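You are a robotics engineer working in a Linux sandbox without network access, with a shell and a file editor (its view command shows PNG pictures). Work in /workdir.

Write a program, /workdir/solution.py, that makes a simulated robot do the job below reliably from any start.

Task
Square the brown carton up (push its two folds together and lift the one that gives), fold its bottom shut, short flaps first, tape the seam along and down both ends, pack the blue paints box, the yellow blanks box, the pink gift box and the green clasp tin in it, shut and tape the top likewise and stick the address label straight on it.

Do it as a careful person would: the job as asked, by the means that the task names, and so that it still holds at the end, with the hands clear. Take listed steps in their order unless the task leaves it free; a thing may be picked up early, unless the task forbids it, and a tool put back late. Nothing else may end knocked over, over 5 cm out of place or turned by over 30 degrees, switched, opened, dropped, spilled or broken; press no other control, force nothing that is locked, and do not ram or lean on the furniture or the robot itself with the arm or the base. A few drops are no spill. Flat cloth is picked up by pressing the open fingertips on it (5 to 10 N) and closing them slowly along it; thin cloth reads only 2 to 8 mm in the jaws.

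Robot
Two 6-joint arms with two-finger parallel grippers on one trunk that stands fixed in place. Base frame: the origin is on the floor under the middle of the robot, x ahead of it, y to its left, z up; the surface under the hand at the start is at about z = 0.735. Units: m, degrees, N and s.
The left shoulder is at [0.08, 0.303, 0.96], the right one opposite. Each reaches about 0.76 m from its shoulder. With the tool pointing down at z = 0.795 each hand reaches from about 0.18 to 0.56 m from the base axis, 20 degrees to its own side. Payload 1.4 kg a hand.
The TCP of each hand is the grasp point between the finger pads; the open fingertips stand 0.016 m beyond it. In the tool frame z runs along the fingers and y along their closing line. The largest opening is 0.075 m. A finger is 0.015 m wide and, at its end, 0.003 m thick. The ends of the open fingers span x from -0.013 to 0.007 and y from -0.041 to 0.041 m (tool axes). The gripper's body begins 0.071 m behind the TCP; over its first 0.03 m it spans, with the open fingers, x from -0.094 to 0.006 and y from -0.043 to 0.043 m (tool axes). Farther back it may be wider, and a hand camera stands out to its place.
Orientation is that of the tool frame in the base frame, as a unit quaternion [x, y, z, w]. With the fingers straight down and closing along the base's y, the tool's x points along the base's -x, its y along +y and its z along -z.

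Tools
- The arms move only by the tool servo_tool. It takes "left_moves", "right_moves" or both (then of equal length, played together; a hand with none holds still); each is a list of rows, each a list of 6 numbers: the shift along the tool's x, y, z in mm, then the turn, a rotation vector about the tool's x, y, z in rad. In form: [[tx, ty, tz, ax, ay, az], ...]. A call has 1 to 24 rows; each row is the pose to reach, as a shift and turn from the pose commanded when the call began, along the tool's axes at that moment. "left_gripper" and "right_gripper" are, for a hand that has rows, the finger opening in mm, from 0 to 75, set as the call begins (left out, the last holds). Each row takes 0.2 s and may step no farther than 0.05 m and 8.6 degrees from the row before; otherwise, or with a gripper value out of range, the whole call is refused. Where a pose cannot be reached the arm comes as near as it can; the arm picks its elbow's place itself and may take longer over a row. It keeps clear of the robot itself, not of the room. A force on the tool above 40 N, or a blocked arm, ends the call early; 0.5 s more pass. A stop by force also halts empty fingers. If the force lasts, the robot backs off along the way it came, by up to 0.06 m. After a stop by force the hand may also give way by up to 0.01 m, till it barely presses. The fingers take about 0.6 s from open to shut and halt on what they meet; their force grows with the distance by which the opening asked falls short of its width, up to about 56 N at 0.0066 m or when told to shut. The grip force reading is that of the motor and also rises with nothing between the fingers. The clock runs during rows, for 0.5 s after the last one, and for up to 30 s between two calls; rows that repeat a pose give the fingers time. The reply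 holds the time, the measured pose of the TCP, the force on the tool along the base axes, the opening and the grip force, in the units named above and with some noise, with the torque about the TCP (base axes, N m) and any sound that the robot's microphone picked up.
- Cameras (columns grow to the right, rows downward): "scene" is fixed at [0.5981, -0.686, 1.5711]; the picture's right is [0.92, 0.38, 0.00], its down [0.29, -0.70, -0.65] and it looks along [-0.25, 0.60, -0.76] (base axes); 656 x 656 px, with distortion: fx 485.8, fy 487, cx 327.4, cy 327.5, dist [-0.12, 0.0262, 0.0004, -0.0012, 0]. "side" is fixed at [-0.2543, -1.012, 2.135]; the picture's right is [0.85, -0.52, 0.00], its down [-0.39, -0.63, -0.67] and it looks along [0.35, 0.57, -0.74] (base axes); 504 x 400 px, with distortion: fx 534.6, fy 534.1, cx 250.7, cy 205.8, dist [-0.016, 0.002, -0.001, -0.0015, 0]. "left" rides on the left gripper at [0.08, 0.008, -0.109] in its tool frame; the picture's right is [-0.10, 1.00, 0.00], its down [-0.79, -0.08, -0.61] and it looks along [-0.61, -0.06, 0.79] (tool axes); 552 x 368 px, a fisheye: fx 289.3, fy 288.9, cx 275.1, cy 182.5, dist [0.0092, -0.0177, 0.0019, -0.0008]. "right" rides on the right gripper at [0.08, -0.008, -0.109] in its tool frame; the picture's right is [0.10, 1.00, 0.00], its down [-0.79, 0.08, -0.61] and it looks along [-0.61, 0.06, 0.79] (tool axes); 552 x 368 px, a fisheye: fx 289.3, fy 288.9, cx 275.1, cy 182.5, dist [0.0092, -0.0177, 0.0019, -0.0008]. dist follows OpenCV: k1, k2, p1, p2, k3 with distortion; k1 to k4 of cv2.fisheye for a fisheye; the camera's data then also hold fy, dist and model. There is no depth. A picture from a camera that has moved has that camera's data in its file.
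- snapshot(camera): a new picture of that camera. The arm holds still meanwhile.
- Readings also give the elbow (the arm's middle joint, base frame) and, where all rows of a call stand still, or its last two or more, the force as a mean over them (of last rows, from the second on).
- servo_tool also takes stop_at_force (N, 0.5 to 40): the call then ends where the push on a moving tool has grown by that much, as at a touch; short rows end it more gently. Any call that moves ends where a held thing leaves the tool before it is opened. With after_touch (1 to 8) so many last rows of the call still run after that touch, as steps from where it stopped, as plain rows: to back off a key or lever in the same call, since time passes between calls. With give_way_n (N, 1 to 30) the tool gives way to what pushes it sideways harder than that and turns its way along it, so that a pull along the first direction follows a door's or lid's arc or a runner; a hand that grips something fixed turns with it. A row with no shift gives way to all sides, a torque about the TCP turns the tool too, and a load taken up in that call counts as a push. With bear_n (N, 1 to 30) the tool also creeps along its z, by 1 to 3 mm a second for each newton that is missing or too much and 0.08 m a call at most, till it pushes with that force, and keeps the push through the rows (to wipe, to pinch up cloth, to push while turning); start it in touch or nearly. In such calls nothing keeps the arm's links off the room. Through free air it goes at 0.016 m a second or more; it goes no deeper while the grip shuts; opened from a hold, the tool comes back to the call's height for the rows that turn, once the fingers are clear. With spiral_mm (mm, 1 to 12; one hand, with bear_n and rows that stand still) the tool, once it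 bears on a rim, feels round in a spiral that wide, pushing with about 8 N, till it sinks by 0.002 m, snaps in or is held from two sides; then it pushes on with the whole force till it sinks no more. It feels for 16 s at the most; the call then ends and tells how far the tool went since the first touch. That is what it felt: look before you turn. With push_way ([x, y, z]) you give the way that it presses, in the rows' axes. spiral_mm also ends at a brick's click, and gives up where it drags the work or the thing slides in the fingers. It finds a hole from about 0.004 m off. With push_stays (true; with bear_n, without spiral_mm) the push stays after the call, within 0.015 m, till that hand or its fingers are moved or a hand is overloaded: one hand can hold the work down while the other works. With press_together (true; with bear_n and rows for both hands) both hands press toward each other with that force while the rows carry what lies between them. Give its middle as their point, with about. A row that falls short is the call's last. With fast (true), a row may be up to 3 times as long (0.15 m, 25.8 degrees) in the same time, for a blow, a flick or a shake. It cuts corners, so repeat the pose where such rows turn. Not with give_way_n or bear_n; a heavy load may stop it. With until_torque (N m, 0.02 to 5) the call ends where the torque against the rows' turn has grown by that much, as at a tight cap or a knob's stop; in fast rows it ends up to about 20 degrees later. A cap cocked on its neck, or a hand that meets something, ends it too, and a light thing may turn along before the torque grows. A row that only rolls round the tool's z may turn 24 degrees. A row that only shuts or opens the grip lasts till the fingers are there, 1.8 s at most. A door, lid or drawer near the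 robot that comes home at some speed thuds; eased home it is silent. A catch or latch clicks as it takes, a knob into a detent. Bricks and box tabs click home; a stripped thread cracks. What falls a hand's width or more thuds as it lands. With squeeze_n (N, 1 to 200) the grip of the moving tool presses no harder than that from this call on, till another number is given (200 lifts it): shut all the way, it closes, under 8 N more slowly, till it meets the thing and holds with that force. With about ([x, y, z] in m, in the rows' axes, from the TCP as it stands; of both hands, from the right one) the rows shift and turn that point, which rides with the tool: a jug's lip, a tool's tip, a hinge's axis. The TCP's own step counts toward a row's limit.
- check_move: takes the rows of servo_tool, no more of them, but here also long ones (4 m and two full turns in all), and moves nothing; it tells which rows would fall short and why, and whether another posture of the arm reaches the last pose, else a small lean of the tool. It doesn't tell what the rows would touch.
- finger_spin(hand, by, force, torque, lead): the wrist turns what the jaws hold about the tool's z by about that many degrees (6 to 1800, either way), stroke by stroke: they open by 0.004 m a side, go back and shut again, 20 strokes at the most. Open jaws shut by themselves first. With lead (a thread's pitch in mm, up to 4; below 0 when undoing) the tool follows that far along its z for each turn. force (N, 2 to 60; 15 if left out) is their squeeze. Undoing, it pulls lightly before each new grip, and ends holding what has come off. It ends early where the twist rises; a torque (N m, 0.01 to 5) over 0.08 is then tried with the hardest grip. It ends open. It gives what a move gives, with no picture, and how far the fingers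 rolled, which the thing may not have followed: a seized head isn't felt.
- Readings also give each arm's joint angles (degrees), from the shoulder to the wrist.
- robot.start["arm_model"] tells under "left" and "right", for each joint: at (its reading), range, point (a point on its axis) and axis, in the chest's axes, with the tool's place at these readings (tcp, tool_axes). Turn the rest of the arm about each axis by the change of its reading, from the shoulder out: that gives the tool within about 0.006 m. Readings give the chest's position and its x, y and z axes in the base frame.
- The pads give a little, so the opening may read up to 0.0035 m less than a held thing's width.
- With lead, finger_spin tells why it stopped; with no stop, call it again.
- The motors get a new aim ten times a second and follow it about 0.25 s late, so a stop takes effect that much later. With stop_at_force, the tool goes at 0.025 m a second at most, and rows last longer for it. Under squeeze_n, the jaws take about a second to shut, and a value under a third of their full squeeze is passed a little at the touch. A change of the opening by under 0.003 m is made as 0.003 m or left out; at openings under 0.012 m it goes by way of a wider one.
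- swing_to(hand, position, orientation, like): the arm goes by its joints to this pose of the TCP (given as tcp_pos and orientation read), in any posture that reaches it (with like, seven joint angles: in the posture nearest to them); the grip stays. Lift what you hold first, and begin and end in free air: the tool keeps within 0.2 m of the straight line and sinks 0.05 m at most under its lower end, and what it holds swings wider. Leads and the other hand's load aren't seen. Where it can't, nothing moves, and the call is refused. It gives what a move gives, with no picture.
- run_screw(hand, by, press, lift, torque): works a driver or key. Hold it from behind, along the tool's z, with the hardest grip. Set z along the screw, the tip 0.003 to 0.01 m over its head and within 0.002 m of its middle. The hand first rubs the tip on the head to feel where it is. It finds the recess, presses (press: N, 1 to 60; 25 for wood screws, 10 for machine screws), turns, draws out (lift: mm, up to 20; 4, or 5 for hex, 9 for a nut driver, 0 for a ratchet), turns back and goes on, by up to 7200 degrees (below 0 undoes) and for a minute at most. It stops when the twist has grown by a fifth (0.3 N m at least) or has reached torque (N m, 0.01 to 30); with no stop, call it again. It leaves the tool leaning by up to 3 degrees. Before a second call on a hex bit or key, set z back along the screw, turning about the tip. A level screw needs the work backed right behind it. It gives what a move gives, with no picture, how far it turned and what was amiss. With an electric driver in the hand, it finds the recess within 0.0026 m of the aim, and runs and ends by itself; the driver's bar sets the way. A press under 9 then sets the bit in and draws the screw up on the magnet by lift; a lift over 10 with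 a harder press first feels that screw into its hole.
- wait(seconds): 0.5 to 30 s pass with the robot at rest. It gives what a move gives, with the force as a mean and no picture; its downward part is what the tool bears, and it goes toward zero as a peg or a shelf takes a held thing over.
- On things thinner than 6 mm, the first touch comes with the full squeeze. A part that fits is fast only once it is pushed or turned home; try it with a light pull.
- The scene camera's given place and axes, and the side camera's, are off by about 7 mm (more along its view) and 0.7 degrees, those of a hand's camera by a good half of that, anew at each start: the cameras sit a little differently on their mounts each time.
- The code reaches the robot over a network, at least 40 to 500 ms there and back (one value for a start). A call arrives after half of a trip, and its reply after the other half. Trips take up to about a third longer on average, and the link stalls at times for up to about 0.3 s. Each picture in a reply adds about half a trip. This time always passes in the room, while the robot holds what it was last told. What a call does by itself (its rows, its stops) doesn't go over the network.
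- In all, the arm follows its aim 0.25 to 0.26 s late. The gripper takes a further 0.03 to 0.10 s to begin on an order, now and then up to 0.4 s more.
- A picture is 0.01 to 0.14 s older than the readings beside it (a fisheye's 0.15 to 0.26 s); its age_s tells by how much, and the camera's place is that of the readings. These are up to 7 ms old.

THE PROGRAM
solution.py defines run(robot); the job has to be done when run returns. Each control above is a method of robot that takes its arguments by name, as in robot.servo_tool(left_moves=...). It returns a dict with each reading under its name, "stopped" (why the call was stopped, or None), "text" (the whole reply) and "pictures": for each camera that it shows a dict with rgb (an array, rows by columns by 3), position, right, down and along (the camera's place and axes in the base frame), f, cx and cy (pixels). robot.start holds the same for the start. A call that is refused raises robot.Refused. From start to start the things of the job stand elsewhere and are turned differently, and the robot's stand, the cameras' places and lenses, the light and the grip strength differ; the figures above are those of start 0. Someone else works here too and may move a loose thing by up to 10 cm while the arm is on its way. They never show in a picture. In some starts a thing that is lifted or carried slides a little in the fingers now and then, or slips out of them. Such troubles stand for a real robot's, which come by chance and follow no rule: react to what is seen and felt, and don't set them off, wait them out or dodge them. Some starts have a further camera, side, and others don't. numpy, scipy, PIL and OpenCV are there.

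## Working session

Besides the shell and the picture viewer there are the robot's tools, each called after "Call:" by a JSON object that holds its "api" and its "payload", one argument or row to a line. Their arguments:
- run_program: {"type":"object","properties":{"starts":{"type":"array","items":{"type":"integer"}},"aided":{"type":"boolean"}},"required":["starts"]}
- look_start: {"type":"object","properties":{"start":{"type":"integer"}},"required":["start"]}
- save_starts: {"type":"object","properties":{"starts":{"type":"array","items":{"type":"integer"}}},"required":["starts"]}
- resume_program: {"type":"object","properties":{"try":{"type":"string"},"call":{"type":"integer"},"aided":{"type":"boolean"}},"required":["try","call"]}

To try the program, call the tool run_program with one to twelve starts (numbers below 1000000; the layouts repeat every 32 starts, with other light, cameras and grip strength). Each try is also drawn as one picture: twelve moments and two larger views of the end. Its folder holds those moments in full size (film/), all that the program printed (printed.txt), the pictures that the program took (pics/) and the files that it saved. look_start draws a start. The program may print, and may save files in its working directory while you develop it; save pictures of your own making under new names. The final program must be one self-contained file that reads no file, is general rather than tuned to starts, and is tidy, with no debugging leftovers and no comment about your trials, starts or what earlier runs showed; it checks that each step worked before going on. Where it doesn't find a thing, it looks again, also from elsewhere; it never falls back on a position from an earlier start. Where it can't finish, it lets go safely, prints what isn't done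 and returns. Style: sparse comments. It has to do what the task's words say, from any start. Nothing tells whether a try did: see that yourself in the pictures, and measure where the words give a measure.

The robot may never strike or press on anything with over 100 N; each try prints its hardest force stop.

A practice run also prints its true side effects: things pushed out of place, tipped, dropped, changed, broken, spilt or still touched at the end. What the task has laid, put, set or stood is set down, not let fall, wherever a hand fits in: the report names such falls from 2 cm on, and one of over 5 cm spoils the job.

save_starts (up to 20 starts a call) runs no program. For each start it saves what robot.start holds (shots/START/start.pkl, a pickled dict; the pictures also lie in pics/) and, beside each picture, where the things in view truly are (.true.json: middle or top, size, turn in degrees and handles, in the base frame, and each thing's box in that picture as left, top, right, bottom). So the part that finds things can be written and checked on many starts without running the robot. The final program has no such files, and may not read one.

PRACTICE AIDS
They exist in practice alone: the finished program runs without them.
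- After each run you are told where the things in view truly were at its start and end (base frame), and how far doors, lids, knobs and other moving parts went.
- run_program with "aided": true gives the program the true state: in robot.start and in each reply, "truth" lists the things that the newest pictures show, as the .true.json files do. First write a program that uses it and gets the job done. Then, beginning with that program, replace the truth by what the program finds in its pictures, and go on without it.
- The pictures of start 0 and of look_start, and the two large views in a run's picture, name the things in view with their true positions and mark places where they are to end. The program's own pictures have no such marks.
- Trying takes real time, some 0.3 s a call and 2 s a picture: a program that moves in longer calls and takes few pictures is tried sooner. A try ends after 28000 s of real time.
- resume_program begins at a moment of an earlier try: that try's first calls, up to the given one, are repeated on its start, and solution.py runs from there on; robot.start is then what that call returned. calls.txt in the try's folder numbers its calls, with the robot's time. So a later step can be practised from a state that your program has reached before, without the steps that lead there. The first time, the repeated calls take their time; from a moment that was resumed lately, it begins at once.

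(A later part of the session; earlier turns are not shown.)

```bash
cd /workdir; cut -c1-200 runs/111_start325/log.txt | head -60; cat /tmp/dry_even.txt /tmp/dry_odd.txt | cut -c1-200 | head -80
```

```text
504 saw yellow [  0.268   0.343 -63.526] 1.00/99 err [-6.  -2.  -0.5]
509 took yellow 0.049 [-0.001 -0.001 -0.003]
512 carton [ 0.431 -0.004] [114.   0.   1.  -0.   2.  -0.] 0.95/162/1.0 0.78/91/1.0 | C[0.513, 0.037, 0.787] y-65 t90 bbfk=90.2 bwk=89.8 fbf=90.3 lbf=90.4 lw=90.2
519 in l lag [-1.  0. -2.] P [-0. -0.  1.] 
523 set l lag [-1.  1.  4.] P [ 1. -0. -1.] 
525 out l lag [ 5. -6.  5.] P [ 0. -0. -2.] 
  inside yellow 80.569496
== checkpoint 526 yellow
532 saw pink [0.527 0.341 4.658] 1.00/112 err [-3.  -5.6 -0.3]
538 took pink 0.0482 [-0.     0.001 -0.002]
541 carton [ 0.431 -0.007] [114.   0.   1.  -2.   3.  -1.] 0.96/164/1.0 0.78/91/1.0 | C[0.512, 0.033, 0.787] y-65 t90 bbfk=90.2 bwk=89.8 fbf=90.3 lbf=90 lw=90.2
546 in l lag [ 2. -1. -1.] P [-1.  1.  1.] 
550 set l lag [1. 1. 0.] P [-1.  0.  1.] 
552 out l lag [ 4. -1.  0.] P [-1.  0.  1.] 
  inside pink 121.68237
== checkpoint 553 pink
560 saw green [ 0.319 -0.522  0.   ] 0.86/78 err [-18.7 -13.4   0. ]
565 took green 0.0456 [-0.    -0.    -0.001]
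568 carton [ 0.43  -0.008] [115.   1.   1.  -2.   3.  -3.] 0.96/92/0.6 0.94/110/1.0 | C[0.513, 0.034, 0.787] y-65 t90 bwk=89.8 lbf=90 lw=90.2
573 in r lag [ 0.  2. -1.] P [ 0. -0. -0.] 
577 set r lag [3. 6. 5.] P [ 0. -0. -5.] 
579 out r lag [1. 0. 5.] P [-0. -0. -0.] 
  inside green 43.074444
== checkpoint 580 green
done
real time 117
0 1072s/11s shut_short:l:arm=-18 shut_short:r:arm=-18 peel_label:l:fixed=-6 
2 1023s/12s shut_short:l:arm=-18 shut_short:r:arm=-18 peel_label:l:fixed=-6 
4 455s/9s shut_short:l:arm=-13 shut_short:r:arm=-13 tertools.cycle(STOWING_LEANS[name == 'green']), tries=5)
    ~~~~~~~~~~~~^^^^^^^^^^^^^^^^^^^^^^^^^^^^^^^^^^^^^^^^^^^^^^^^^^^^^^^^^^^^^^^^^^^^^^^^^^^
  File "/workdir/dev/hands.py", line 31, in attempt
    return step(*args)
  File "/workdir/dev/work.py", line 108, in stow
    self.fetch(name)
    ~~~~~~~~~~^^^^^^
  File "/workdir/dev/work.py", line 84, in fetch
    self.slide(name)
    ~~~~~~~~~~^^^^^^
  File "/workdir/dev/hands.py", line 254, in slide
    self.note_down(name, self.refit(name, [self.look(arm.name)], x, 0.025, lie), 0.5, 0.3)
                         ~~~~~~~~~~^^^^^^^^^^^^^^^^^^^^^^^^^^^^^^^^^^^^^^^^^^^^
TypeError: Oracle.refit() takes 5 positional arguments but 6 were given

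6 1037s/12s shut_short:l:arm=-18 shut_short:r:arm=-18 lower_to:r:fixed=-9 peel_label:l:fixed=-6 
8 1041s/11s shut_short:l:arm=-18 shut_short:r:arm=-18 peel_label:l:fixed=-7 
10 1020s/12s shut_short:l:arm=-18 shut_short:r:arm=-18 peel_label:l:fixed=-6 
12 956s/11s shut_short:l:arm=-18 shut_short:r:arm=-18 peel_label:l:fixed=-6 
14 989s/10s shut_short:l:arm=-18 shut_short:r:arm=-18 peel_label:l:fixed=-7 
16 464s/6s shut_short:l:arm=-18 shut_short:r:arm=-18 tertools.cycle(STOWING_LEANS[name == 'green']), tries=5)
    ~~~~~~~~~~~~^^^^^^^^^^^^^^^^^^^^^^^^^^^^^^^^^^^^^^^^^^^^^^^^^^^^^^^^^^^^^^^^^^^^^^^^^^^
  File "/workdir/dev/hands.py", line 31, in attempt
    return step(*args)
  File "/workdir/dev/work.py", line 108, in stow
    self.fetch(name)
    ~~~~~~~~~~^^^^^^
  File "/workdir/dev/work.py", line 84, in fetch
    self.slide(name)
    ~~~~~~~~~~^^^^^^
  File "/workdir/dev/hands.py", line 254, in slide
    self.note_down(name, self.refit(name, [self.look(arm.name)], x, 0.025, lie), 0.5, 0.3)
                         ~~~~~~~~~~^^^^^^^^^^^^^^^^^^^^^^^^^^^^^^^^^^^^^^^^^^^^
TypeError: Oracle.refit() takes 5 positional arguments but 6 were given

18 1080s/13s shut_short:l:arm=-18 shut_short:r:arm=-18 peel_label:l:fixed=-6 
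20 1035s/11s shut_short:l:arm=-18 shut_short:r:arm=-18 peel_label:l:fixed=-6 
22 1031s/11s shut_short:l:arm=-18 shut_short:r:arm=-18 peel_label:l:fixed=-6 
24 1055s/12s shut_short:l:arm=-18 shut_short:r:arm=-18 peel_label:l:fixed=-6 
26 22s/2s /workdir/tools/dry.py", line 54, in <module>
    try: exec(sys.argv[3])
         ~~~~^^^^^^^^^^^^^
  File "<string>", line 2, in <module>
  File "/workdir/dev/setup.py", line 117, in clear_table
    self.attempt(self.slide, in_the_way[turn_no % len(in_the_way)])
    ~~~~~~~~~~~~^^^^^^^^^^^^^^^^^^^^^^^^^^^^^^^^^^^^^^^^^^^^^^^^^^^
  File "/workdir/dev/hands.py", line 31, in attempt
    return step(*args)
  File "/workdir/dev/hands.py", line 254, in slide
    self.note_down(name, self.refit(name, [self.look(arm.name)], x, 0.025, lie), 0.5, 0.3)
                         ~~~~~~~~~~^^^^^^^^^^^^^^^^^^^^^^^^^^^^^^^^^^^^^^^^^^^^
TypeError: Oracle.refit() takes 5 positional arguments but 6 were given

28 1032s/12s shut_short:l:arm=-18 shut_short:r:arm=-18 peel_label:l:fixed=-7 
30 939s/11s shut_short:l:arm=-18 shut_short:r:arm=-18 peel_label:l:fixed=-6 
1 1040s/11s shut_short:l:arm=-18 shut_short:r:arm=-18 peel_label:l:fixed=-6 
3 1040s/13s shut_short:l:arm=-18 shut_short:r:arm=-18 peel_label:l:fixed=-7 
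5 1036s/11s stand_up:r:trunk=-20 shut_short:l:arm=-18 shut_short:r:arm=-18 peel_label:l:fixed=-7 
7 966s/10s shut_short:l:arm=-18 shut_short:r:arm=-18 peel_label:l:fixed=-6 
9 1053s/12s shut_short:l:arm=-18 shut_short:r:arm=-18 peel_label:l:fixed=-6 
11 1033s/12s shut_short:l:arm=-18 shut_short:r:arm=-18 peel_label:l:fixed=-3 
13 971s/12s shut_short:l:arm=-18 shut_short:r:arm=-18 peel_label:l:fixed=-6 
15 425s/5s shut_short:l:arm=-18 shut_short:r:arm=-18 tertools.cycle(STOWING_LEANS[name == 'green']), tries=5)
    ~~~~~~~~~~~~^^^^^^^^^^^^^^^^^^^^^^^^^^^^^^^^^^^^^^^^^^^^^^^^^^^^^^^^^^^^^^^^^^^^^^^^^^^
  File "/workdir/dev/hands.py", line 31, in attempt
    return step(*args)
  File "/workdir/dev/work.py", line 108, in stow
    self.fetch(name)
    ~~~~~~~~~~^^^^^^
  File "/workdir/dev/work.py", line 84, in fetch
    self.slide(name)
    ~~~~~~~~~~^^^^^^
  File "/workdir/dev/hands.py", line 254, in slide
    self.note_down(name, self.refit(name, [self.look(arm.name)], x, 0.025, lie), 0.5, 0.3)
                         ~~~~~~~~~~^^^^^^^^^^^^^^^^^^^^^^^^^^^^^^^^^^^^^^^^^^^^
TypeError: Oracle.refit() takes 5 positional arguments but 6 were given

17 540s/6s shut_short:l:arm=-18 shut_short:r:arm=-18 tertools.cycle(STOWING_LEANS[name == 'green']), tries=5)
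```

```bash
cd /workdir; sed -n 41,76p runs/109_start325/log.txt | cut -c1-200; cat dev/seal.py | head -170
```

```text
== checkpoint 121 making room
##### squaring the carton 121
125 saw flat [ 0.41  -0.099 26.719] 0.92/340 err [-13.3  -6.6  -0.6]
135 saw flat [ 0.418 -0.028 18.845] 0.91/289 err [-13.6  -7.2  -0.5]
137 carton [ 0.419 -0.026] [ 19. -87.   0.   0.   0.   0.] 0.86/145/1.0 0.88/103/1.0 | 
139 saw flat [ 0.418 -0.028 18.835] 0.91/289 err [-13.5  -7.2  -0.5]
  [144] servo_tool stopped in row 7 (left hand): the force on the tool passed its limit at 40 N (the readings are from after the stop); the commanded pose is now the measured one [] of 10
STOP stopped in row 7 (left hand): the force on the tool passed its limit at 40 N (the readings are from after the stop); the commanded pose is now the measured one
!! square_up () the force on the tool passed its limit at 40 N (the readings are from after the stop)
ine 265, in send
    self.play({arm: poses + (ends[arm] or poses[-1:] * max(map(len, ends.values()))) for arm, poses in orders.items()}, jaws, **options)
    ~~~~~~~~~^^^^^^^^^^^^^^^^^^^^^^^^^^^^^^^^^^^^^^^^^^^^^^^^^^^^^^^^^^^^^^^^^^^^^^^^^^^^^^^^^^^^^^^^^^^^^^^^^^^^^^^^^^^^^^^^^^^^^^^^^^^
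  File "/workdir/dev/rig.py", line 289, in play
    raise Failure(r['stopped'].split(';')[0].split(': ')[-1])
rig.Failure: the force on the tool passed its limit at 40 N (the readings are from after the stop)

153 carton [ 0.416 -0.02 ] [ 19. -87.   0.   0.   0.   0.] 0.89/150/1.0 0.88/103/1.0 | 
155 saw flat [ 0.415 -0.023 19.347] 0.91/290 err [-13.4  -7.1  -0.5]
160 touch l lag [ 0.  4. -0.] P [ 2. -8. -5.] r lag [1. 6. 1.] P [-2.  4. -3.] 
161 (14, np.float64(0.007), np.float64(0.004)) l lag [1. 1. 1.] P [  5. -15.  -4.] r lag [-1. 10.  5.] P [-4. 10.  2.] 
162 (18, np.float64(0.011), np.float64(0.022)) l lag [ 2. -0.  1.] P [  6. -17.  -3.] r lag [-4. 12. 12.] P [-5. 14.  1.] 
163 25 l lag [ 3. -1.  1.] P [  4. -12.  -2.] r lag [-6.  9.  9.] P [-3. 11. -3.] 
164 45 l lag [ 3. -1.  1.] P [  4. -11.  -2.] r lag [-11.  22.  18.] P [-2.  7. -6.] 
165 65 l lag [ 4. -1.  1.] P [ 3. -8. -2.] r lag [-13.  25.  12.] P [-1.  2. -4.] 
166 85 l lag [ 5. -1.  0.] P [ 1. -5. -1.] r lag [-15.  16.   4.] P [ 0.  2. -4.] 
167 100 l lag [ 7. -6.  1.] P [-0. -0.  2.] r lag [-16.   9.  -5.] P [ 0.  2. -2.] 
168 110 l lag [ 7. -6.  0.] P [-1.  1.  3.] r lag [-15.  -2. -13.] P [-0.  3. -2.] 
169 112 l lag [ 5.  1. -1.] P [-1.  0.  0.] r lag [-15.   1. -14.] P [-0.  1. -2.] 
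170 125 l lag [ 0.  1. -1.] P [ 0. -0. -0.] r lag [-14. -15. -10.] P [ 0.  5. -5.] 
172 136 l lag [1. 1. 0.] P [ 0. -1. -1.] r lag [ -7. -29.   7.] P [  1.  10. -13.] 
173 120 l lag [1. 1. 1.] P [ 0. -1. -1.] r lag [-12.  -8. -12.] P [ 1.  2. -1.] 
174 95 l lag [1. 1. 1.] P [ 0. -1. -1.] r lag [ 2. -3. -0.] P [-0.  1. -0.] 
179 carton [ 0.397 -0.062] [6. 2. 0. 0. 0. 0.] 0.97/211/1.0 0.42/54/1.0 | C[0.397, 0.017, 0.737] y-84 t0 bwk=88.7 lw=91.3
184 pinch r lag [ 5. -2.  9.] P [-1.  1. -2.] 
== checkpoint 189 squaring the carton
##### shutting and taping the bottom 189
from setup import *

TOP, ROLLER_RADIUS, SEAM_SPAN, LONG_RADIUS = 0.053, 0.012, 0.042, 0.057
END = HALF_LONG + CARD / 2
# A folded long flap that nothing holds springs back to less than this angle.
SPRUNG = 66


def hinge(B, wall):
    """The frame of an upper flap's crease, x outward and z up, by the heading of its wall in the carton's frame."""
    return B @ frame(R=rz(wall)) @ frame((HALF_SHORT, 0, 0.051) if wall % 180 else (HALF_LONG, 0, 0.047))


def on_flap(H, angle, radius, along, gap):
    return at(H, ry(-angle) @ vec(gap, along, radius))


def inward(H, angle):
    return -H[:3, :3] @ ry(-angle)[:, 0]


def on_short(B, arm, angle, gap=0.003, radius=None):
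    H = hinge(B, 90 - 90 * arm.side)
    R = ry(np.interp(angle, (130, 150, 172), (25, 8, -10))) @ down(-90 * arm.side, 5 * (arm.side < 0))
    radius = radius or np.interp(angle, (45, 120, 150), (0.06, 0.05, 0.058))
    return arm.within(tip(on_flap(H, angle, radius, 0.025 * arm.side, gap), H[:3, :3] @ R), 1)


def on_near(B, angle, gap=0.002):
    H = hinge(B, 90)
    radius = np.interp(angle, (40, 70), (LONG_RADIUS, 0.05))
    return tip(on_flap(H, angle, radius, 0.012, gap), H[:3, :3] @ down(180, np.interp(angle, (0, 90), (70, 45))))


def round_far(B, angle, ahead=0):
    return tip(on_flap(hinge(B, -90), angle, 0.05, 0.068, 0), B[:3, :3] @ rx(-angle - ahead) @ down(180, 55))


def on_far(B, angle):
    return tip(on_flap(hinge(B, -90), angle, LONG_RADIUS, 0.068, 0.002), B[:3, :3] @ down(180, 55), TIP + (0, 0.025, 0))


def on_seam(B, lean=30):
    return B @ tip((0.07, 0, TOP), down(180, lean))


def gun_at(B, x, z, tilt):
    """The tape gun with its roller at x along the seam and z over it, and its handle tilted up from the way ahead."""
    return B @ frame((x, 0, TOP + z), ry(180 - tilt) @ rx(-90)) @ frame(-ROLLER)


def on_wall(middle, outward, arm, reach):
    """The shut fingertips against the wall that faces the heading outward."""
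    n = rz(outward)[:, 0]
    return arm.within(tip(middle + n * reach, turn(np.cross(UP, n), 18) @ down(outward - 90 * arm.side + 15 * (arm.side < 0), 35)))


class Sealing(Setup):
    """Shutting and taping the flaps that are uppermost."""

    def turn_carton(self, yaw):
        """Clasp the standing carton by two fingertips, turn it towards a heading as far as the hands go and centre it on the bench."""
        B = self.box
        now = heading(B[:3, 0])
        axis = wrap(now - 95, 90) + 95
        half = (HALF_SHORT if round((now - axis) / 90) % 2 else HALF_LONG) + 0.005
        by = np.clip(wrap(yaw - now + 120) - 120, 42 - axis, 140 - axis)
        to = frame((*self.bench[:2, 3], B[2, 3]), rz(now + by))

        def clasp(s, gap=0.0, high=0.0):
            middle = up(blend(B, to, s), 0.03 + high)[:3, 3]
            return {arm: on_wall(middle, axis + s * by + 90 - 90 * arm.side, arm, half + gap) for arm in self.arms}

        def squeeze(s, force):
            return {arm: -arm.side * force * rz(axis + s * by)[:, 0] for arm in self.arms}

        self.travel(clasp(0, 0.03, 0.06), {arm: 0 for arm in self.arms})
        self.move(clasp(0, 0.02))
        self.move(clasp(0), step=0.006, push=squeeze(0, 1))
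        self.bear(squeeze(0, 5))
        self.tell('clasp', *self.arms)  #dbg
        n = 1 + int(abs(by) / 31)
        for k in range(n):
            way = [clasp(s) for s in (k + np.arange(1, 5) / 4) / n]
            self.move({arm: [poses[arm] for poses in way] for arm in self.arms}, step=0.015, swing=9, push=squeeze((k + 1) / n, 5))
            self.place_carton(blend(B, to, (k + 1) / n), self.upper, self.lower)
        self.tell('turned', *self.arms)  #dbg
        self.bear(squeeze(1, 0))
        self.move(clasp(1, 0.02))
        self.move(clasp(1, 0.03, 0.06))

    def set_straight(self, yaw, slack=1.0):
        """Bring the standing carton to the bench with this heading."""
        for _ in range(7):
            B = self.see_carton()
            if abs(wrap(heading(B[:3, 0]) - yaw)) < 7 * slack and apart(up(self.bench, B[2, 3] - TABLE), B)[0] < 0.02 * slack:
                return B
            self.turn_carton(yaw)
        raise Failure('the carton does not turn')

    def spread_long(self):
        """Bend the long flaps outward from inside, for if they lean in they block the short ones."""
        (L, R), B = self.arms, self.set_straight(SEAM)

        def inside(angle, high=0.0):
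            return {arm: arm.within(tip(on_flap(hinge(B, -90 * arm.side), angle, LONG_RADIUS, 0, -0.005) + high * UP,
                                        B[:3, :3] @ down(85 + 90 * arm.side, 55))) for arm in self.arms}

        clear = np.clip(max(self.upper[2:]) + 20, 22, 40)
        self.travel(inside(clear, 0.05), {L: 0, R: 0})
        self.move(inside(clear), step=0.015)
        self.move(inside(-5), step=0.008)
        for force in (2, 3.5, 5, 6.5, 8):
            self.move(inside(-18), step=0.008, rows=2, push={arm: -arm.side * force * B[:3, 1] for arm in self.arms})
            self.tell(('spread', force), L, R)  #dbg
            if (L.lag - R.lag) @ B[:3, 1] < 0.004:
                break
        self.move(inside(10), step=0.012, push={L: NONE, R: NONE})
        self.move(inside(10, 0.05))
        self.place_carton(B, (*self.upper[:2], -2, -2), self.lower)

    def shut_short(self, limit):
        """Fold both short flaps in beyond level, so that they stay; limit is how far the goods let the right one go."""
        self.spread_long()
        self.see_carton(loose=6)
        B, arms = self.set_straight(SEAM, 1.6), self.arms
        first = {arm: min(angle, 75) for arm, angle in zip(arms, self.upper)}
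        self.travel({arm: arm.within(up(on_short(B, arm, first[arm], 0.025), 0.03)) for arm in arms}, {arm: 0 for arm in arms})
        self.move({arm: on_short(B, arm, first[arm], 0.025) for arm in arms})
        self.settle(*arms)
        for angles, force in (((0, 15, 30, 45), 2), ((60, 75, 90), 2.5), ((105, 120, 135), 3), ((150,), 4.5), ((172,), 4.5)):
            ways = {arm: np.clip(angles, first[arm], most) for arm, most in zip(arms, (172, limit))}
            self.move({arm: [on_short(B, arm, a) for a in way] for arm, way in ways.items()}, step=0.01,
                      push={arm: force * inward(hinge(B, 90 - 90 * arm.side), way[-1]) for arm, way in ways.items()})
            self.tell(angles[-1], *arms)  #dbg
            if max(np.linalg.norm(arm.lag) for arm in arms) > 0.03:
                raise Failure('a short flap does not go down')
        self.move({arm: on_short(B, arm, 110, radius=0.05) for arm in arms}, step=0.015, push={arm: NONE for arm in arms})
        self.move({arm: on_short(B, arm, 80, 0.085, 0.03) for arm in arms})
        self.shear = np.clip(self.shear, -2, 2)
        self.see_carton((94, np.interp(limit, (112, 172), (62, 94)), *self.upper[2:]), 6)

    def twist_far(self, B, start, push):
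        """Break the crease of the pinched far flap by turning the hand, and hold it half folded."""
        self.move({self.L: [round_far(B, a, 3) for a in np.linspace(min(start + 10, 55), 55, 5)] + [round_far(B, 38)]},
                  step=0.008, swing=5, push={self.L: push})
        self.tell('twist', self.L)  #dbg

    def fold(self, arm, H, pose, angle, force, brace):
        """Push a long flap over, square to its face and as hard as it takes, and hold it down; the other hand keeps the carton in place."""
        def polar(p):
            x, _, z = at(inv(H), p)
            return np.degrees(np.arctan2(-x, z)), np.hypot(x, z)

        other, radius = self.other(arm), LONG_RADIUS
        rest = other.lag
        for _ in range(14):
            aim, way = min(angle + 18, 90), inward(H, angle + np.interp(angle, (15, 50), (-5, 9)))
            start = at(pose(angle), arm.contact)
            push = force * way + np.clip(np.interp(angle, (30, 60), (70, 300)) * (polar(start)[1] - radius), -3, 3) * inward(H, angle - 90)
            self.move({arm: tip(start + way * np.radians(aim - angle) * LONG_RADIUS, pose(aim)[:3, :3], arm.contact), other: other.goal},
                      step=0.008, rows=2, push={arm: push, other: push * (-1, -1, 0) - brace * UP})
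            before, (angle, radius) = angle, polar(arm.touch - (other.lag - rest) * (1, 1, 0))
            self.tell((round(force, 1), round(angle), round(radius * 1000)), arm, other)  #dbg
            if radius < 0.025 or angle > 76 and radius < 0.066 or force > 9 and 55 < angle < before + 2:
                break
            force = np.clip(force + np.clip((aim - angle - 5) / 6, -2, 2), 2, 11)
        if radius < 0.025 or angle < 55:
            raise Failure('a long flap does not go down')
        flat = shifted(pose(90), (arm.touch - at(pose(90), arm.contact)) * (1, 1, 0))
```

```bash
cd /workdir; grep -n "def refit" -A4 tools/dry.py dev/eyes.py; sed -n 140,146p runs/109_start325/calls.txt | cut -c1-250; grep -n "^14[0-5]\|^ *14[0-5] " runs/109_start325/trace.txt | cut -c1-300 | head; sed -n 150,291p dev/setup.py
```

```text
tools/dry.py:35:    def refit(s,name,pics,x,shift): return x
tools/dry.py-36-    def note_down(s,name,x,*a): return True
tools/dry.py-37-    def search(s,*a): pass
tools/dry.py-38-    def check_on(s,*a): pass
tools/dry.py-39-    def withdraw(s,arms): s.robot.low['FAIL '+' '.join(traceback.format_exc().split('\n')[-2].split()[1:])+'@'+'/'.join(f.name for f in traceback.extract_tb(sys.exc_info()[2])[1:3])+':%d'%traceback.extract_tb(sys.exc_info()[2])[-2].lineno]=1
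--
dev/eyes.py:113:    def refit(self, name, pics, x, shift, lie=FLAT):
dev/eyes.py-114-        shape, turns = SHAPES[name].posed(lambda x: planar(x) @ lie), SIGNS[name][3] > 0 or lie is not FLAT
dev/eyes.py-115-        if 'carton' in self.space:
dev/eyes.py-116-            pics = [pic.screened(filling(self.space['carton'])) for pic in pics]
dev/eyes.py-117-        fit = Fit(pics, shape, seek(pics, shape, x, shift, (-8, -4, 0, 4, 8) if turns else (0,)), (0.02, 0.02, 10 * turns))
140 281.2 s servo_tool
141 285.4 s servo_tool
142 287.1 s servo_tool
143 288.4 s servo_tool
144 290.6 s servo_tool
145 292.1 s servo_tool
146 293.9 s servo_tool
97:140 141 square_up/raise_fold/travel r 29 ok q [ -2.  73.  44.  80.  36. -26.] dq [ 0.1 -0.3  0.8 -0.3  0.  -0.4] push [0. 0. 0.] P [ 0.3 -0.5  1.1] F [-6.1  0.9  1.3] lag 8 w 0.008
98:140 141 square_up/raise_fold/travel l 29 ok q [ -3.  28. 133.   4. -35. -27.] dq [ 0.1  0.4  0.2 -0.4  0.1  0.2] push [0. 0. 0.] P [-0.2  0.1  0.6] F [0.1 1.6 2.8] lag 7 w 0.0
99:142 142 square_up/raise_fold/move l 4 ok q [ -3.  35. 133.  -4. -35. -27.] dq [ 0.  -0.1  0.1  0.5 -0.   0.1] push [0. 0. 0.] P [ 0.4 -0.3 -0.3] F [-0.7  1.1  1.8] lag 7 w 0.0
100:142 142 square_up/raise_fold/move r 4 ok q [ -2.  76.  45.  75.  36. -26.] dq [ 0.2 -1.2  2.4 -1.3 -0.  -0.5] push [0. 0. 0.] P [ 0.6 -1.1  3.1] F [-0.5 -1.3  4.1] lag 16 w 0.0079
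101:143 143 push_folds/bear/move l 2 ok q [ -3.  35. 133.  -4. -35. -27.] dq [ 0.1  0.   0.1  0.4 -0.   0.1] push [-0. -0. -2.] P [ 0.4 -0.7 -2.6] F [-1.4  2.8  7. ] lag 10 w 0.0
102:143 143 push_folds/bear/move r 2 ok q [ -2.  76.  45.  75.  36. -26.] dq [ 0.2 -0.8  1.6 -0.9 -0.  -0.5] push [-0. -0. -2.] P [ 0.6 -0.8  0.3] F [-3.8 -0.5  5.4] lag 21 w 0.0079
103:145 145 attempt/withdraw/move l 3 ok q [ -5.  36. 133.  -5. -36. -29.] dq [ 0.1 -0.2 -0.1 -0.7 -2.2 -0.3] push [0. 0. 0.] P [ 0.2 -0.2 -2.9] F [ 0.6 -2.5  2.5] lag 7 w 0.0298
                                            rx(-15 * arm.side) @ down(0, 10))) for arm in self.arms}

            self.travel(tips(0, 0.05), {self.L: 0, self.R: 0})
            self.move(tips(0), step=0.015)
            self.bear({arm: -4 * UP for arm in self.arms})
            way = [tips(s) for s in np.linspace(0.2, 1, 5)]
            pull = {arm: 1.5 * units((way[-1][arm] - way[-2][arm])[:3, 3]) - 4 * UP for arm in self.arms}
            self.move({arm: [poses[arm] for poses in way] for arm in self.arms}, step=0.015, push=pull)
            self.bear({arm: NONE for arm in self.arms})
            self.move(tips(1, 0.04), step=0.02)
            self.seen['flat'], self.space['flat'] = x + by, bulk_of('flat', x + by)
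        raise Failure('the carton does not slide')

    def push_folds(self, C):
        """Push the two folds of the flat carton together until the one that gives rises."""
        L, R = self.arms
        Y = C[:3, 1]
        self.bear({L: -2 * UP, R: -2 * UP})
        self.move({L: at_fold(C), R: R.within(under_fold(C, 2))}, rows=10, push={L: -5 * Y - 2 * UP, R: 5 * Y - 2 * UP})
        start = {arm: arm.touch for arm in self.arms}
        self.tell('touch', L, R)  #dbg
        for force, lift in ((14, 0), (18, 0.012), (22, 0.02), (26, 0.026), (28, 0.035)):
            self.move({L: at_fold(C), R: R.within(up(under_fold(C, 2), lift))}, rows=3, push={L: -force * Y - 2 * UP, R: force * Y + 0.5 * UP})
            closed, risen = (R.touch - start[R] - L.touch + start[L]) @ Y, (R.touch - start[R])[2]
            self.tell((force, round(closed, 3), round(risen, 3)), L, R)  #dbg
            if closed > 0.035:
                raise Failure('a fingertip slipped over the fold')
            if risen > 0.022:
                return
        raise Failure('the fold does not rise')

    def raise_fold(self, start):
        """Carry the fold that gives up and over, so far beyond square that it springs back to square."""
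        L, R = self.arms
        C = planar(self.seen['flat'])
        Y = C[:3, 1]
        L.contact, R.contact = vec(-0.003, -0.003, 0.016), UPPER_TIP
        self.travel({L: up(at_fold(C, 0.015), 0.035), R: R.within(up(under_fold(C, start, 0.015), 0.035))}, {L: 0, R: 0.008})
        self.move({L: at_fold(C, 0.015), R: R.within(under_fold(C, start, 0.015))}, step=0.01)
        if start < 10:
            self.push_folds(C)
        else:
            self.move({L: at_fold(C), R: R.within(under_fold(C, start))}, rows=6, push={L: -2 * Y - 2 * UP, R: Y})
        for angle, aim, share in ((25, 0.185, 1), (45, 0.185, 1), (65, 0.185, 1), (85, 0.185, 1), (100, 0.185, 1), (110, 0.12, 1),
                                  (112, 0.09, 1), (125, 0.11, 1), (136, 0.11, 1), (120, 0.1, 0.4), (95, 0.03, 0)):
            if angle < start:
                continue
            bracing = L.push.any() and angle < 112
            way, arc = unit(vec(0, aim, 0) - fold_point(angle)), rx(-angle)[:, 2]
            force = C[:3, :3] @ way * min(14, share * min(0.1 + 0.016 * angle, 0.9) / 0.15 / max(way @ arc, 0.05))
            self.move({L: at_fold(C) if bracing else L.within(shifted(at_fold(C), 0.1 * Y + 0.13 * UP)), R: R.within(under_fold(C, angle))},
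                      step=0.015, push={R: force, L: bracing * (-(force @ Y) * Y - 2 * UP)})
            if angle > 130:
                self.call('wait', seconds=4)
            self.tell(angle, L, R)  #dbg
        self.move({R: R.within(shifted(R.goal, 0.03 * UP - 0.04 * Y))})
        L.contact = R.contact = TIP

    def watch(self, shape, x, spread, shift=0.03, least=0.6, busy=False):
        """The carton's shape as the fixed cameras see it, if need be with the free hands drawn aside and far from where it was."""
        def fitted(x, shift, turns):
            return Fit(pics, shape, seek(pics, shape, x, shift, turns), spread, (9, 6, 4, 3, 2.5))

        for again in (False, True)[busy:]:
            if again and not busy:
                self.stand_aside(shape.corners(x).reshape(-1, 3), [arm for arm in self.arms if not arm.push.any() and not arm.held])
            pics = self.overview()
            fit = fitted(x, shift, (-10, -5, 0, 5, 10))
            if again and fit.support < least + 0.12:
                starts = [np.r_[x[:2], x[2] + yaw, shear, x[4:]] for yaw in range(-75, 76, 15) for shear in (-8, 0, 8)]
                fit = max([fit] + [fitted(start, 0.08, (-5, 0, 5)) for start in starts], key=lambda fit: fit.count * fit.support)
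            self.robot.judge_carton(pics, shape, fit)  #dbg
            if fit.support > least and fit.shown > (0.3 if again else 0.55):
                return fit.x
        raise Failure('the carton is not as it should be')

    def see_tube(self):
        """Where the lying carton is and how far it has been raised."""
        self.space['flat'] = [(planar(self.seen['flat']) @ frame((0, 0.07, 0.077)), (0.13, 0.17, 0.08))]
        self.stand_aside(filling(self.space['flat'])[:, :3], self.arms)
        pics, shape = self.overview(), carton_shape(tube, OPEN)
        starts = [seek(pics, shape, np.r_[self.seen['flat'], shear, OPEN], 0.05, (-10, 0, 10)) for shear in (10, -5, -20, -40, -60, -85)]
        fit = max((Fit(pics, shape, x, (0.03, 0.03, 10, 10, 0, 0, 0, 0), (9, 6, 4, 3, 2.5)) for x in starts), key=lambda f: f.count * f.support)
        self.robot.judge_carton(pics, shape, fit)  #dbg
        if fit.support < 0.6:
            raise Failure('the carton is not as it should be')
        self.seen['flat'], self.space['flat'] = fit.x[:3], carton_bulk(tube(fit.x), OPEN, OPEN)
        return fit.x

    def stand_up(self, x):
        """Pinch the lying carton by a bottom flap and stand it bottom up at the bench."""
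        R, (before, around) = self.R, on_top_flap(x)
        self.travel({R: up(before, 0.06)}, {R: 0.065})
        self.move({R: before}, step=0.015)
        self.move({R: around}, step=0.015)
        self.move({R: up(around, 0.02)}, rows=5, jaws={R: 0}, squeeze_n=200)
        self.tell('pinch', R)  #dbg
        if not 0.0012 < R.width < 0.006:
            self.move({R: [around, before, up(before, 0.06)]}, step=0.015, jaws={R: 0.065})
            raise Failure('the flap is not pinched')
        C, D = frame(around[:3, 3], rz(x[2])), self.bench @ frame((0, HALF_SHORT, 0), rz(90))
        way = [C @ frame((0.01, 0, 0.115), pinch(35)), frame((D[0, 3], -0.02, 1.03), rz(-25) @ pinch(65)),
               frame((D[0, 3], -0.07, 1.02), rz(-80) @ pinch(90)), D @ frame((0, 0, 0.26), pinch(100))]
        self.move({R: way}, step=0.025)
        self.move({R: D @ frame((0, 0, 0.222), pinch(95))}, step=0.01)
        self.grip(R, 0.04, rows=3)
        del self.space['flat']
        self.place_carton(up(self.bench, 0.127), OPEN, OPEN)
        self.move({R: R.within(D @ frame((0.003, 0, 0.28), pinch(105)), 0)})

    def square_up(self):
        """Raise the carton from wherever it has got to, until it stays square, and stand it up."""
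        for _ in range(4):
            if 'flat' not in self.space:
                return
            x = self.see_tube()
            if x[3] > -7:
                return self.stand_up(x)
            if x[3] < -80:
                self.drag_flat()
            self.raise_fold(2 if x[3] < -80 else 90 + x[3])
        raise Failure('the carton does not stay square')

    def place_carton(self, B, upper, lower):
        self.box, self.upper, self.lower = B, upper, lower
        self.space['carton'] = carton_bulk(B, upper, lower)

    def see_carton(self, upper=None, loose=0, **options):
        """The frame of the standing carton, given roughly how its upper flaps stand."""
        high, upper = self.box[2, 3], self.upper if upper is None else upper
        x = np.r_[self.box[:2, 3], heading(self.box[:3, 0]), self.shear, upper]
        x = self.watch(carton_shape(lambda x: planar(x, high), self.lower), x,
                       (0.03, 0.03, 10, 1.5 + abs(self.shear) / 2, *[loose] * 4), **options)
        self.shear = x[3]
        self.place_carton(planar(x, high), x[4:], self.lower)
        return self.box

    def checkpoint(self, tag):  #dbg
        type(self.robot).__name__ == 'Dry' or keep(self, tag)  #dbg

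    def tell(self, what, *arms):  #dbg
        say(self.robot.n, what, *['%s lag %s P %s' % (a.name[0], (a.lag * 1000).round(0), a.pressing.round(0)) for a in arms], self.robot.peek())  #dbg
```

```bash
cd /workdir; sed -i 's/def refit(s,name,pics,x,shift): return x/def refit(s,name,pics,x,shift,lie=None): return x/' tools/dry.py; export OMP_NUM_THREADS=1; grep -h "^[0-9]* [0-9]*s/" /tmp/dry_odd.txt | tail -9 | cut -c1-160; (python3 tools/dry.py work Job "$(cat /tmp/all.txt)" 4 16 26 > /tmp/d1.txt 2>&1 &) ; python3 tools/dry.py work Job "$(cat /tmp/all.txt)" 15 17 $(grep -h "^[0-9]* [0-9]*s/" /tmp/dry_odd.txt | grep -v "peel_label" | awk '$1>17{print $1}') | cut -c1-200; sleep 3; cut -c1-200 /tmp/d1.txt
```

```text
15 425s/5s shut_short:l:arm=-18 shut_short:r:arm=-18 tertools.cycle(STOWING_LEANS[name == 'green']), tries=5)
17 540s/6s shut_short:l:arm=-18 shut_short:r:arm=-18 tertools.cycle(STOWING_LEANS[name == 'green']), tries=5)
19 1068s/13s stand_up:r:trunk=-17 shut_short:l:arm=-18 shut_short:r:arm=-18 lower_to:r:fixed=-14 peel_label:l:fixed=-6 
21 1062s/11s shut_short:l:arm=-18 shut_short:r:arm=-18 peel_label:l:fixed=-7 
23 1018s/11s shut_short:l:arm=-18 shut_short:r:arm=-18 peel_label:l:fixed=-6 
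25 1038s/11s shut_short:l:arm=-18 shut_short:r:arm=-18 peel_label:l:fixed=-6 
27 1013s/12s shut_short:l:arm=-18 shut_short:r:arm=-18 peel_label:l:fixed=-6 
29 1005s/11s shut_short:l:arm=-18 shut_short:r:arm=-18 peel_label:l:fixed=-6 
31 503s/9s shut_short:l:arm=-18 shut_short:r:arm=-18 tertools.cycle(STOWING_LEANS[name == 'green']), tries=5)
15 435s/7s shut_short:l:arm=-18 shut_short:r:arm=-18 [name == 'green']), tries=5)
    ~~~~~~~~~~~~^^^^^^^^^^^^^^^^^^^^^^^^^^^^^^^^^^^^^^^^^^^^^^^^^^^^^^^^^^^^^^^^^^^^^^^^^^^
  File "/workdir/dev/hands.py", line 31, in attempt
    return step(*args)
  File "/workdir/dev/work.py", line 108, in stow
    self.fetch(name)
    ~~~~~~~~~~^^^^^^
  File "/workdir/dev/work.py", line 84, in fetch
    self.slide(name)
    ~~~~~~~~~~^^^^^^
  File "/workdir/dev/hands.py", line 265, in slide
    if self.search(name, lies=[lie] if lie is FLAT else LIES[name]) is not lie or (self.seen[name] - x)[:2] @ unit(shift)[:2] > 0.02:
       ~~~~~~~~~~~^^^^^^^^^^^^^^^^^^^^^^^^^^^^^^^^^^^^^^^^^^^^^^^^^
TypeError: Oracle.search() got an unexpected keyword argument 'lies'

17 549s/8s shut_short:l:arm=-18 shut_short:r:arm=-18 [name == 'green']), tries=5)
    ~~~~~~~~~~~~^^^^^^^^^^^^^^^^^^^^^^^^^^^^^^^^^^^^^^^^^^^^^^^^^^^^^^^^^^^^^^^^^^^^^^^^^^^
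  File "/workdir/dev/hands.py", line 31, in attempt
    return step(*args)
  File "/workdir/dev/work.py", line 108, in stow
    self.fetch(name)
    ~~~~~~~~~~^^^^^^
  File "/workdir/dev/work.py", line 84, in fetch
    self.slide(name)
    ~~~~~~~~~~^^^^^^
  File "/workdir/dev/hands.py", line 265, in slide
    if self.search(name, lies=[lie] if lie is FLAT else LIES[name]) is not lie or (self.seen[name] - x)[:2] @ unit(shift)[:2] > 0.02:
       ~~~~~~~~~~~^^^^^^^^^^^^^^^^^^^^^^^^^^^^^^^^^^^^^^^^^^^^^^^^^
TypeError: Oracle.search() got an unexpected keyword argument 'lies'

31 515s/9s shut_short:l:arm=-18 shut_short:r:arm=-18 [name == 'green']), tries=5)
    ~~~~~~~~~~~~^^^^^^^^^^^^^^^^^^^^^^^^^^^^^^^^^^^^^^^^^^^^^^^^^^^^^^^^^^^^^^^^^^^^^^^^^^^
  File "/workdir/dev/hands.py", line 31, in attempt
    return step(*args)
  File "/workdir/dev/work.py", line 108, in stow
    self.fetch(name)
    ~~~~~~~~~~^^^^^^
  File "/workdir/dev/work.py", line 84, in fetch
    self.slide(name)
    ~~~~~~~~~~^^^^^^
  File "/workdir/dev/hands.py", line 265, in slide
    if self.search(name, lies=[lie] if lie is FLAT else LIES[name]) is not lie or (self.seen[name] - x)[:2] @ unit(shift)[:2] > 0.02:
       ~~~~~~~~~~~^^^^^^^^^^^^^^^^^^^^^^^^^^^^^^^^^^^^^^^^^^^^^^^^^
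TypeError: Oracle.search() got an unexpected keyword argument 'lies'

4 464s/11s shut_short:l:arm=-13 shut_short:r:arm=-13 [name == 'green']), tries=5)
    ~~~~~~~~~~~~^^^^^^^^^^^^^^^^^^^^^^^^^^^^^^^^^^^^^^^^^^^^^^^^^^^^^^^^^^^^^^^^^^^^^^^^^^^
  File "/workdir/dev/hands.py", line 31, in attempt
    return step(*args)
  File "/workdir/dev/work.py", line 108, in stow
    self.fetch(name)
    ~~~~~~~~~~^^^^^^
  File "/workdir/dev/work.py", line 84, in fetch
    self.slide(name)
    ~~~~~~~~~~^^^^^^
  File "/workdir/dev/hands.py", line 265, in slide
    if self.search(name, lies=[lie] if lie is FLAT else LIES[name]) is not lie or (self.seen[name] - x)[:2] @ unit(shift)[:2] > 0.02:
       ~~~~~~~~~~~^^^^^^^^^^^^^^^^^^^^^^^^^^^^^^^^^^^^^^^^^^^^^^^^^
TypeError: Oracle.search() got an unexpected keyword argument 'lies'

16 475s/7s shut_short:l:arm=-18 shut_short:r:arm=-18 [name == 'green']), tries=5)
    ~~~~~~~~~~~~^^^^^^^^^^^^^^^^^^^^^^^^^^^^^^^^^^^^^^^^^^^^^^^^^^^^^^^^^^^^^^^^^^^^^^^^^^^
  File "/workdir/dev/hands.py", line 31, in attempt
    return step(*args)
  File "/workdir/dev/work.py", line 108, in stow
    self.fetch(name)
    ~~~~~~~~~~^^^^^^
  File "/workdir/dev/work.py", line 84, in fetch
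    self.slide(name)
    ~~~~~~~~~~^^^^^^
  File "/workdir/dev/hands.py", line 265, in slide
    if self.search(name, lies=[lie] if lie is FLAT else LIES[name]) is not lie or (self.seen[name] - x)[:2] @ unit(shift)[:2] > 0.02:
       ~~~~~~~~~~~^^^^^^^^^^^^^^^^^^^^^^^^^^^^^^^^^^^^^^^^^^^^^^^^^
TypeError: Oracle.search() got an unexpected keyword argument 'lies'

26 32s/2s  54, in <module>
    try: exec(sys.argv[3])
         ~~~~^^^^^^^^^^^^^
  File "<string>", line 2, in <module>
  File "/workdir/dev/setup.py", line 117, in clear_table
    self.attempt(self.slide, in_the_way[turn_no % len(in_the_way)])
    ~~~~~~~~~~~~^^^^^^^^^^^^^^^^^^^^^^^^^^^^^^^^^^^^^^^^^^^^^^^^^^^
  File "/workdir/dev/hands.py", line 31, in attempt
    return step(*args)
  File "/workdir/dev/hands.py", line 265, in slide
    if self.search(name, lies=[lie] if lie is FLAT else LIES[name]) is not lie or (self.seen[name] - x)[:2] @ unit(shift)[:2] > 0.02:
       ~~~~~~~~~~~^^^^^^^^^^^^^^^^^^^^^^^^^^^^^^^^^^^^^^^^^^^^^^^^^
TypeError: Oracle.search() got an unexpected keyword argument 'lies'
```

```bash
cd /workdir; ls runs/109_start325/snaps | awk -F_ '$1>=138 && $1<=154' | head -20; ls runs/109_start325/pics | awk -F_ '$1+0>=138 && $1+0<=154' | head; grep -n "STOP\|force" runs/108_start324/printed.txt | head -3; grep -n -i "stop" runs/108_start324/calls.txt | head
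```

```text
0138_scene.pkl
0138_scene.png
0139_side.pkl
0139_side.png
0152_scene.pkl
0152_scene.png
0153_side.pkl
0153_side.png
0154_scene.pkl
0154_scene.png
150_right.json
150_right.png
153_scene.json
153_scene.png
154_side.json
154_side.png
```

```bash
cd /workdir; sed -i 's/def search(s,\*a): pass/def search(s,*a,lies=None): return lies and lies[0]/' tools/dry.py; export OMP_NUM_THREADS=1; (python3 tools/dry.py work Job "$(cat /tmp/all.txt)" 4 16 26 > /tmp/d1.txt 2>&1 &) ; python3 tools/dry.py work Job "$(cat /tmp/all.txt)" 15 17 31 | cut -c1-200; sleep 2; cut -c1-200 /tmp/d1.txt; sed -n 215,279p dev/hands.py; sed -n 120,165p dev/eyes.py
```

```text
15 960s/12s shut_short:l:arm=-18 shut_short:r:arm=-18 peel_label:l:fixed=-7 
17 1020s/12s shut_short:l:arm=-18 shut_short:r:arm=-18 peel_label:l:fixed=-6 
31 981s/14s shut_short:l:arm=-18 shut_short:r:arm=-18 peel_label:l:fixed=-7 
4 983s/16s shut_short:l:arm=-13 shut_short:r:arm=-13 peel_label:l:fixed=-6 
16 1055s/14s shut_short:l:arm=-18 shut_short:r:arm=-18 peel_label:l:fixed=-6 
        usable = [hold for hold in holds(name, ANY_LEANS) if test(planar(self.seen[name]) @ hold)]
        turns, count = (np.arange(0, 360, 30), 400) if name == 'gun' else (vec(0, 30, -30, 60, -60), 60)
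        for spot in self.free_spots(name, turns, reserved)[:count] if usable else ():
            hold = next((hold for hold in usable if test(planar(spot) @ hold)), None)
            if hold is not None and self.onward_hold(name, spot, test) is not None:
                return hold, spot
            if hold is not None and best[0] is None:
                best = hold, spot
        return best

    def slides(self, name, lie):
        """Poses of a fingertip on top of a thing, with shifts that bring it nearer or into the open; the best first."""
        arm, x = self.packer(name), self.seen[name]
        roomy, test, others = self.roomy(arm, 0, (name,)), self.graspable(arm, name), self.space.boxes((name,))
        G, options = planar(x) @ lie, []
        top = vec(*at(G, BULK[name][name == 'gun'][0])[:2], at(G, SHAPES[name].faces)[..., 2].max())
        inward = unit(vec(0.06 - x[0], 0.3 * arm.side - x[1], 0))
        for aside, far in itertools.product((0, 25, -25, 55, -55, 90, -90), (0.05, 0.09)):
            shift = rz(aside) @ inward * far
            gap = min(clearance(others, filling(bulk_of(name, x + s * shift, lie))) for s in (0.5, 1))
            gain = min(gap, 0.015) * 3000 + 30 * (lie is FLAT and any(test(planar(x + shift) @ hold) for hold in holds(name, ANY_LEANS)))
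            for lean, roll, past in itertools.product((20, 35, 45, 55, 65), (0, 90, -90), (0.01, 0, -0.01)):
                T = tip(top - past * unit(shift), down(heading(-inward), lean, roll))
                if self.on_table(name, x + shift, lie) and all(roomy(shifted(T, d), 0, 0.004) for d in (NONE, shift)):
                    options.append((gain + min(arm.room(T), 6) * 3 - lean / (2 if roll else 1.5) + 100 * shift @ inward + 800 * past, T, shift))
        return [option[1:] for option in sorted(options, key=lambda option: -option[0])]

    def slide(self, name, lie=FLAT):
        """Slide a thing that cannot be grasped where it is under a fingertip, in another posture if it does not follow."""
        arm, tried, push = self.packer(name), [], vec(0, 0, -12 if name == 'gun' else -8)
        for _ in range(4):
            x = self.seen[name]
            T, shift = next(((T, shift) for T, shift in self.slides(name, lie) if all(apart(T, S)[1] > 5 for S in tried)), (None, None))
            if T is None:
                break
            tried.append(T)
            say('slide', name, shift, arm.angles(T))  #dbg
            self.travel({arm: arm.within(up(T @ frame((0, 0, -0.04)), 0.035), 1)}, {arm: 0})
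            self.settle(arm)
            self.note_down(name, self.refit(name, [self.look(arm.name)], x, 0.025, lie), 0.5, 0.3)
            x, T = self.seen[name], shifted(T, (self.seen[name] - x) * (1, 1, 0))
            self.move({arm: [arm.within(up(T, 0.03), -1), arm.within(up(T, 0.005), -1)]}, step=0.012)
            self.bear({arm: push})
            self.tell('on it', arm)  #dbg
            self.move({arm: shifted(T, shift)}, step=0.012, push={arm: push - push[2] / 4 * unit(shift)})
            self.tell('slid', arm)  #dbg
            self.bear({arm: NONE})
            self.move({arm: arm.within(up(arm.goal, 0.05))})
            self.seen[name], self.space[name] = x + shift, bulk_of(name, x + shift, lie)
            self.stand_aside(vec(*x[:2], TABLE)[None], [arm])
            if self.search(name, lies=[lie] if lie is FLAT else LIES[name]) is not lie or (self.seen[name] - x)[:2] @ unit(shift)[:2] > 0.02:
                return
        raise Failure(f'the {WORDS[name]} is out of reach')

    def restage(self, name, reserved):
        arm = self.packer(name)
        self.find_again(name)
        hold, spot = (arm.hold, self.spot) if arm.held else self.staging(name, reserved)
        if hold is None:
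            return False
        self.spot = spot
        if not arm.held:
            self.take(arm, name, hold)
        self.put(arm, spot)
        return True

    def viewpoints(self, arm, target, count):
        """Poses as unlike each other as may be from which a hand's camera sees the target."""
        chance, roomy, poses = np.random.default_rng(1), self.roomy(arm), []
        for _ in range(1500):
            R = rz(chance.uniform(-130, 130)) @ ry(chance.uniform(-60, 15)) @ rx(chance.uniform(-35, 35)) @ DOWN
            eye = target - R @ unit((-0.4, 0, 0.92)) * chance.uniform(0.24, 0.34)
            T = frame(eye - R @ self.mounts[arm][:3, 3], R)
            if eye[2] - target[2] > 0.19 and roomy(T, 8, 0.025):
                poses.append(T)
        angles = np.array([arm.angles(T) for T in poses]) * (1, 1, 1, 1, 1, 0.5)
        chosen = [int(np.argmin(np.abs(angles - angles.mean(0)).sum(1)))] if poses else []
        while 0 < len(chosen) < min(count, len(poses)):
            chosen.append(int(cdist(angles, angles[chosen]).min(1).argmax()))
        return [poses[i] for i in chosen]

    def sighting(self, name, arm=None):
        """Where a camera makes the flat carton appear, with the whitening for that."""
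        pic, shape = self.look(name), SHAPES['flat'].posed(loose)
        x = seek([pic], shape, np.r_[self.seen['flat'], 0, 0, 0], 0.06, range(-9, 10, 3))
        x = x if arm else seek([pic], shape, x, 0.025, (-3, 0, 3))
        fit = Fit([pic], shape, x, (0.03, 0.03, 5, 0.02, 4, 4), (14, 9, 6, 4, 3, 2.5) if arm else (6, 4, 3, 2.5))
        say('  sighting', name, fit.x, round(fit.support, 2), fit.count)  #dbg
        if fit.support < 0.55 or fit.count < (50 if arm else 30):
            return []
        floor = vec(1e-3, 1e-3, 0.25, 1e-3, 0.3, 0.3) * (1 if arm else 0.5)
        white = np.linalg.inv(np.linalg.cholesky(np.linalg.inv(fit.sureness + 1e-6 * np.eye(6)) + np.diag(floor ** 2)))
        return [(name, pic.T, (arm.motor, arm.way) if arm else None, fit.x, white)]

    def adjust(self, sightings):
        """Settle the errors of arms and cameras so that all sightings agree on the flat carton."""
        arms, cameras = {arm.name: arm for arm in self.arms}, len(self.fixed)
        means, spreads = np.r_[ERROR_MEAN, ERROR_MEAN, np.zeros(6 * cameras)], np.r_[ERROR_SPREAD, ERROR_SPREAD, np.tile(CAMERA_SPREAD, cameras)]

        def errors(z):
            return dict(zip([*arms, *self.fixed], np.split(means + z[3:] * spreads, np.cumsum([len(ERROR_MEAN)] * 2 + [6]))))

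        def misses(z):
            e, carton, out = errors(z), planar(z[:3]), [z[3:]]
            for name, assumed, joints, x, white in sightings:
                if joints:
                    T = arms[name].hand(*joints, e[name]) @ self.mounts[arms[name]] @ twist(e[name][19:] * MM_DEG)
                else:
                    T = self.fixed[name] @ twist(e[name] * MM_DEG)
                d = loose_numbers(assumed @ inv(T) @ carton) - x
                d = white @ np.r_[d[:2], wrap(d[2]), d[3:]]
```

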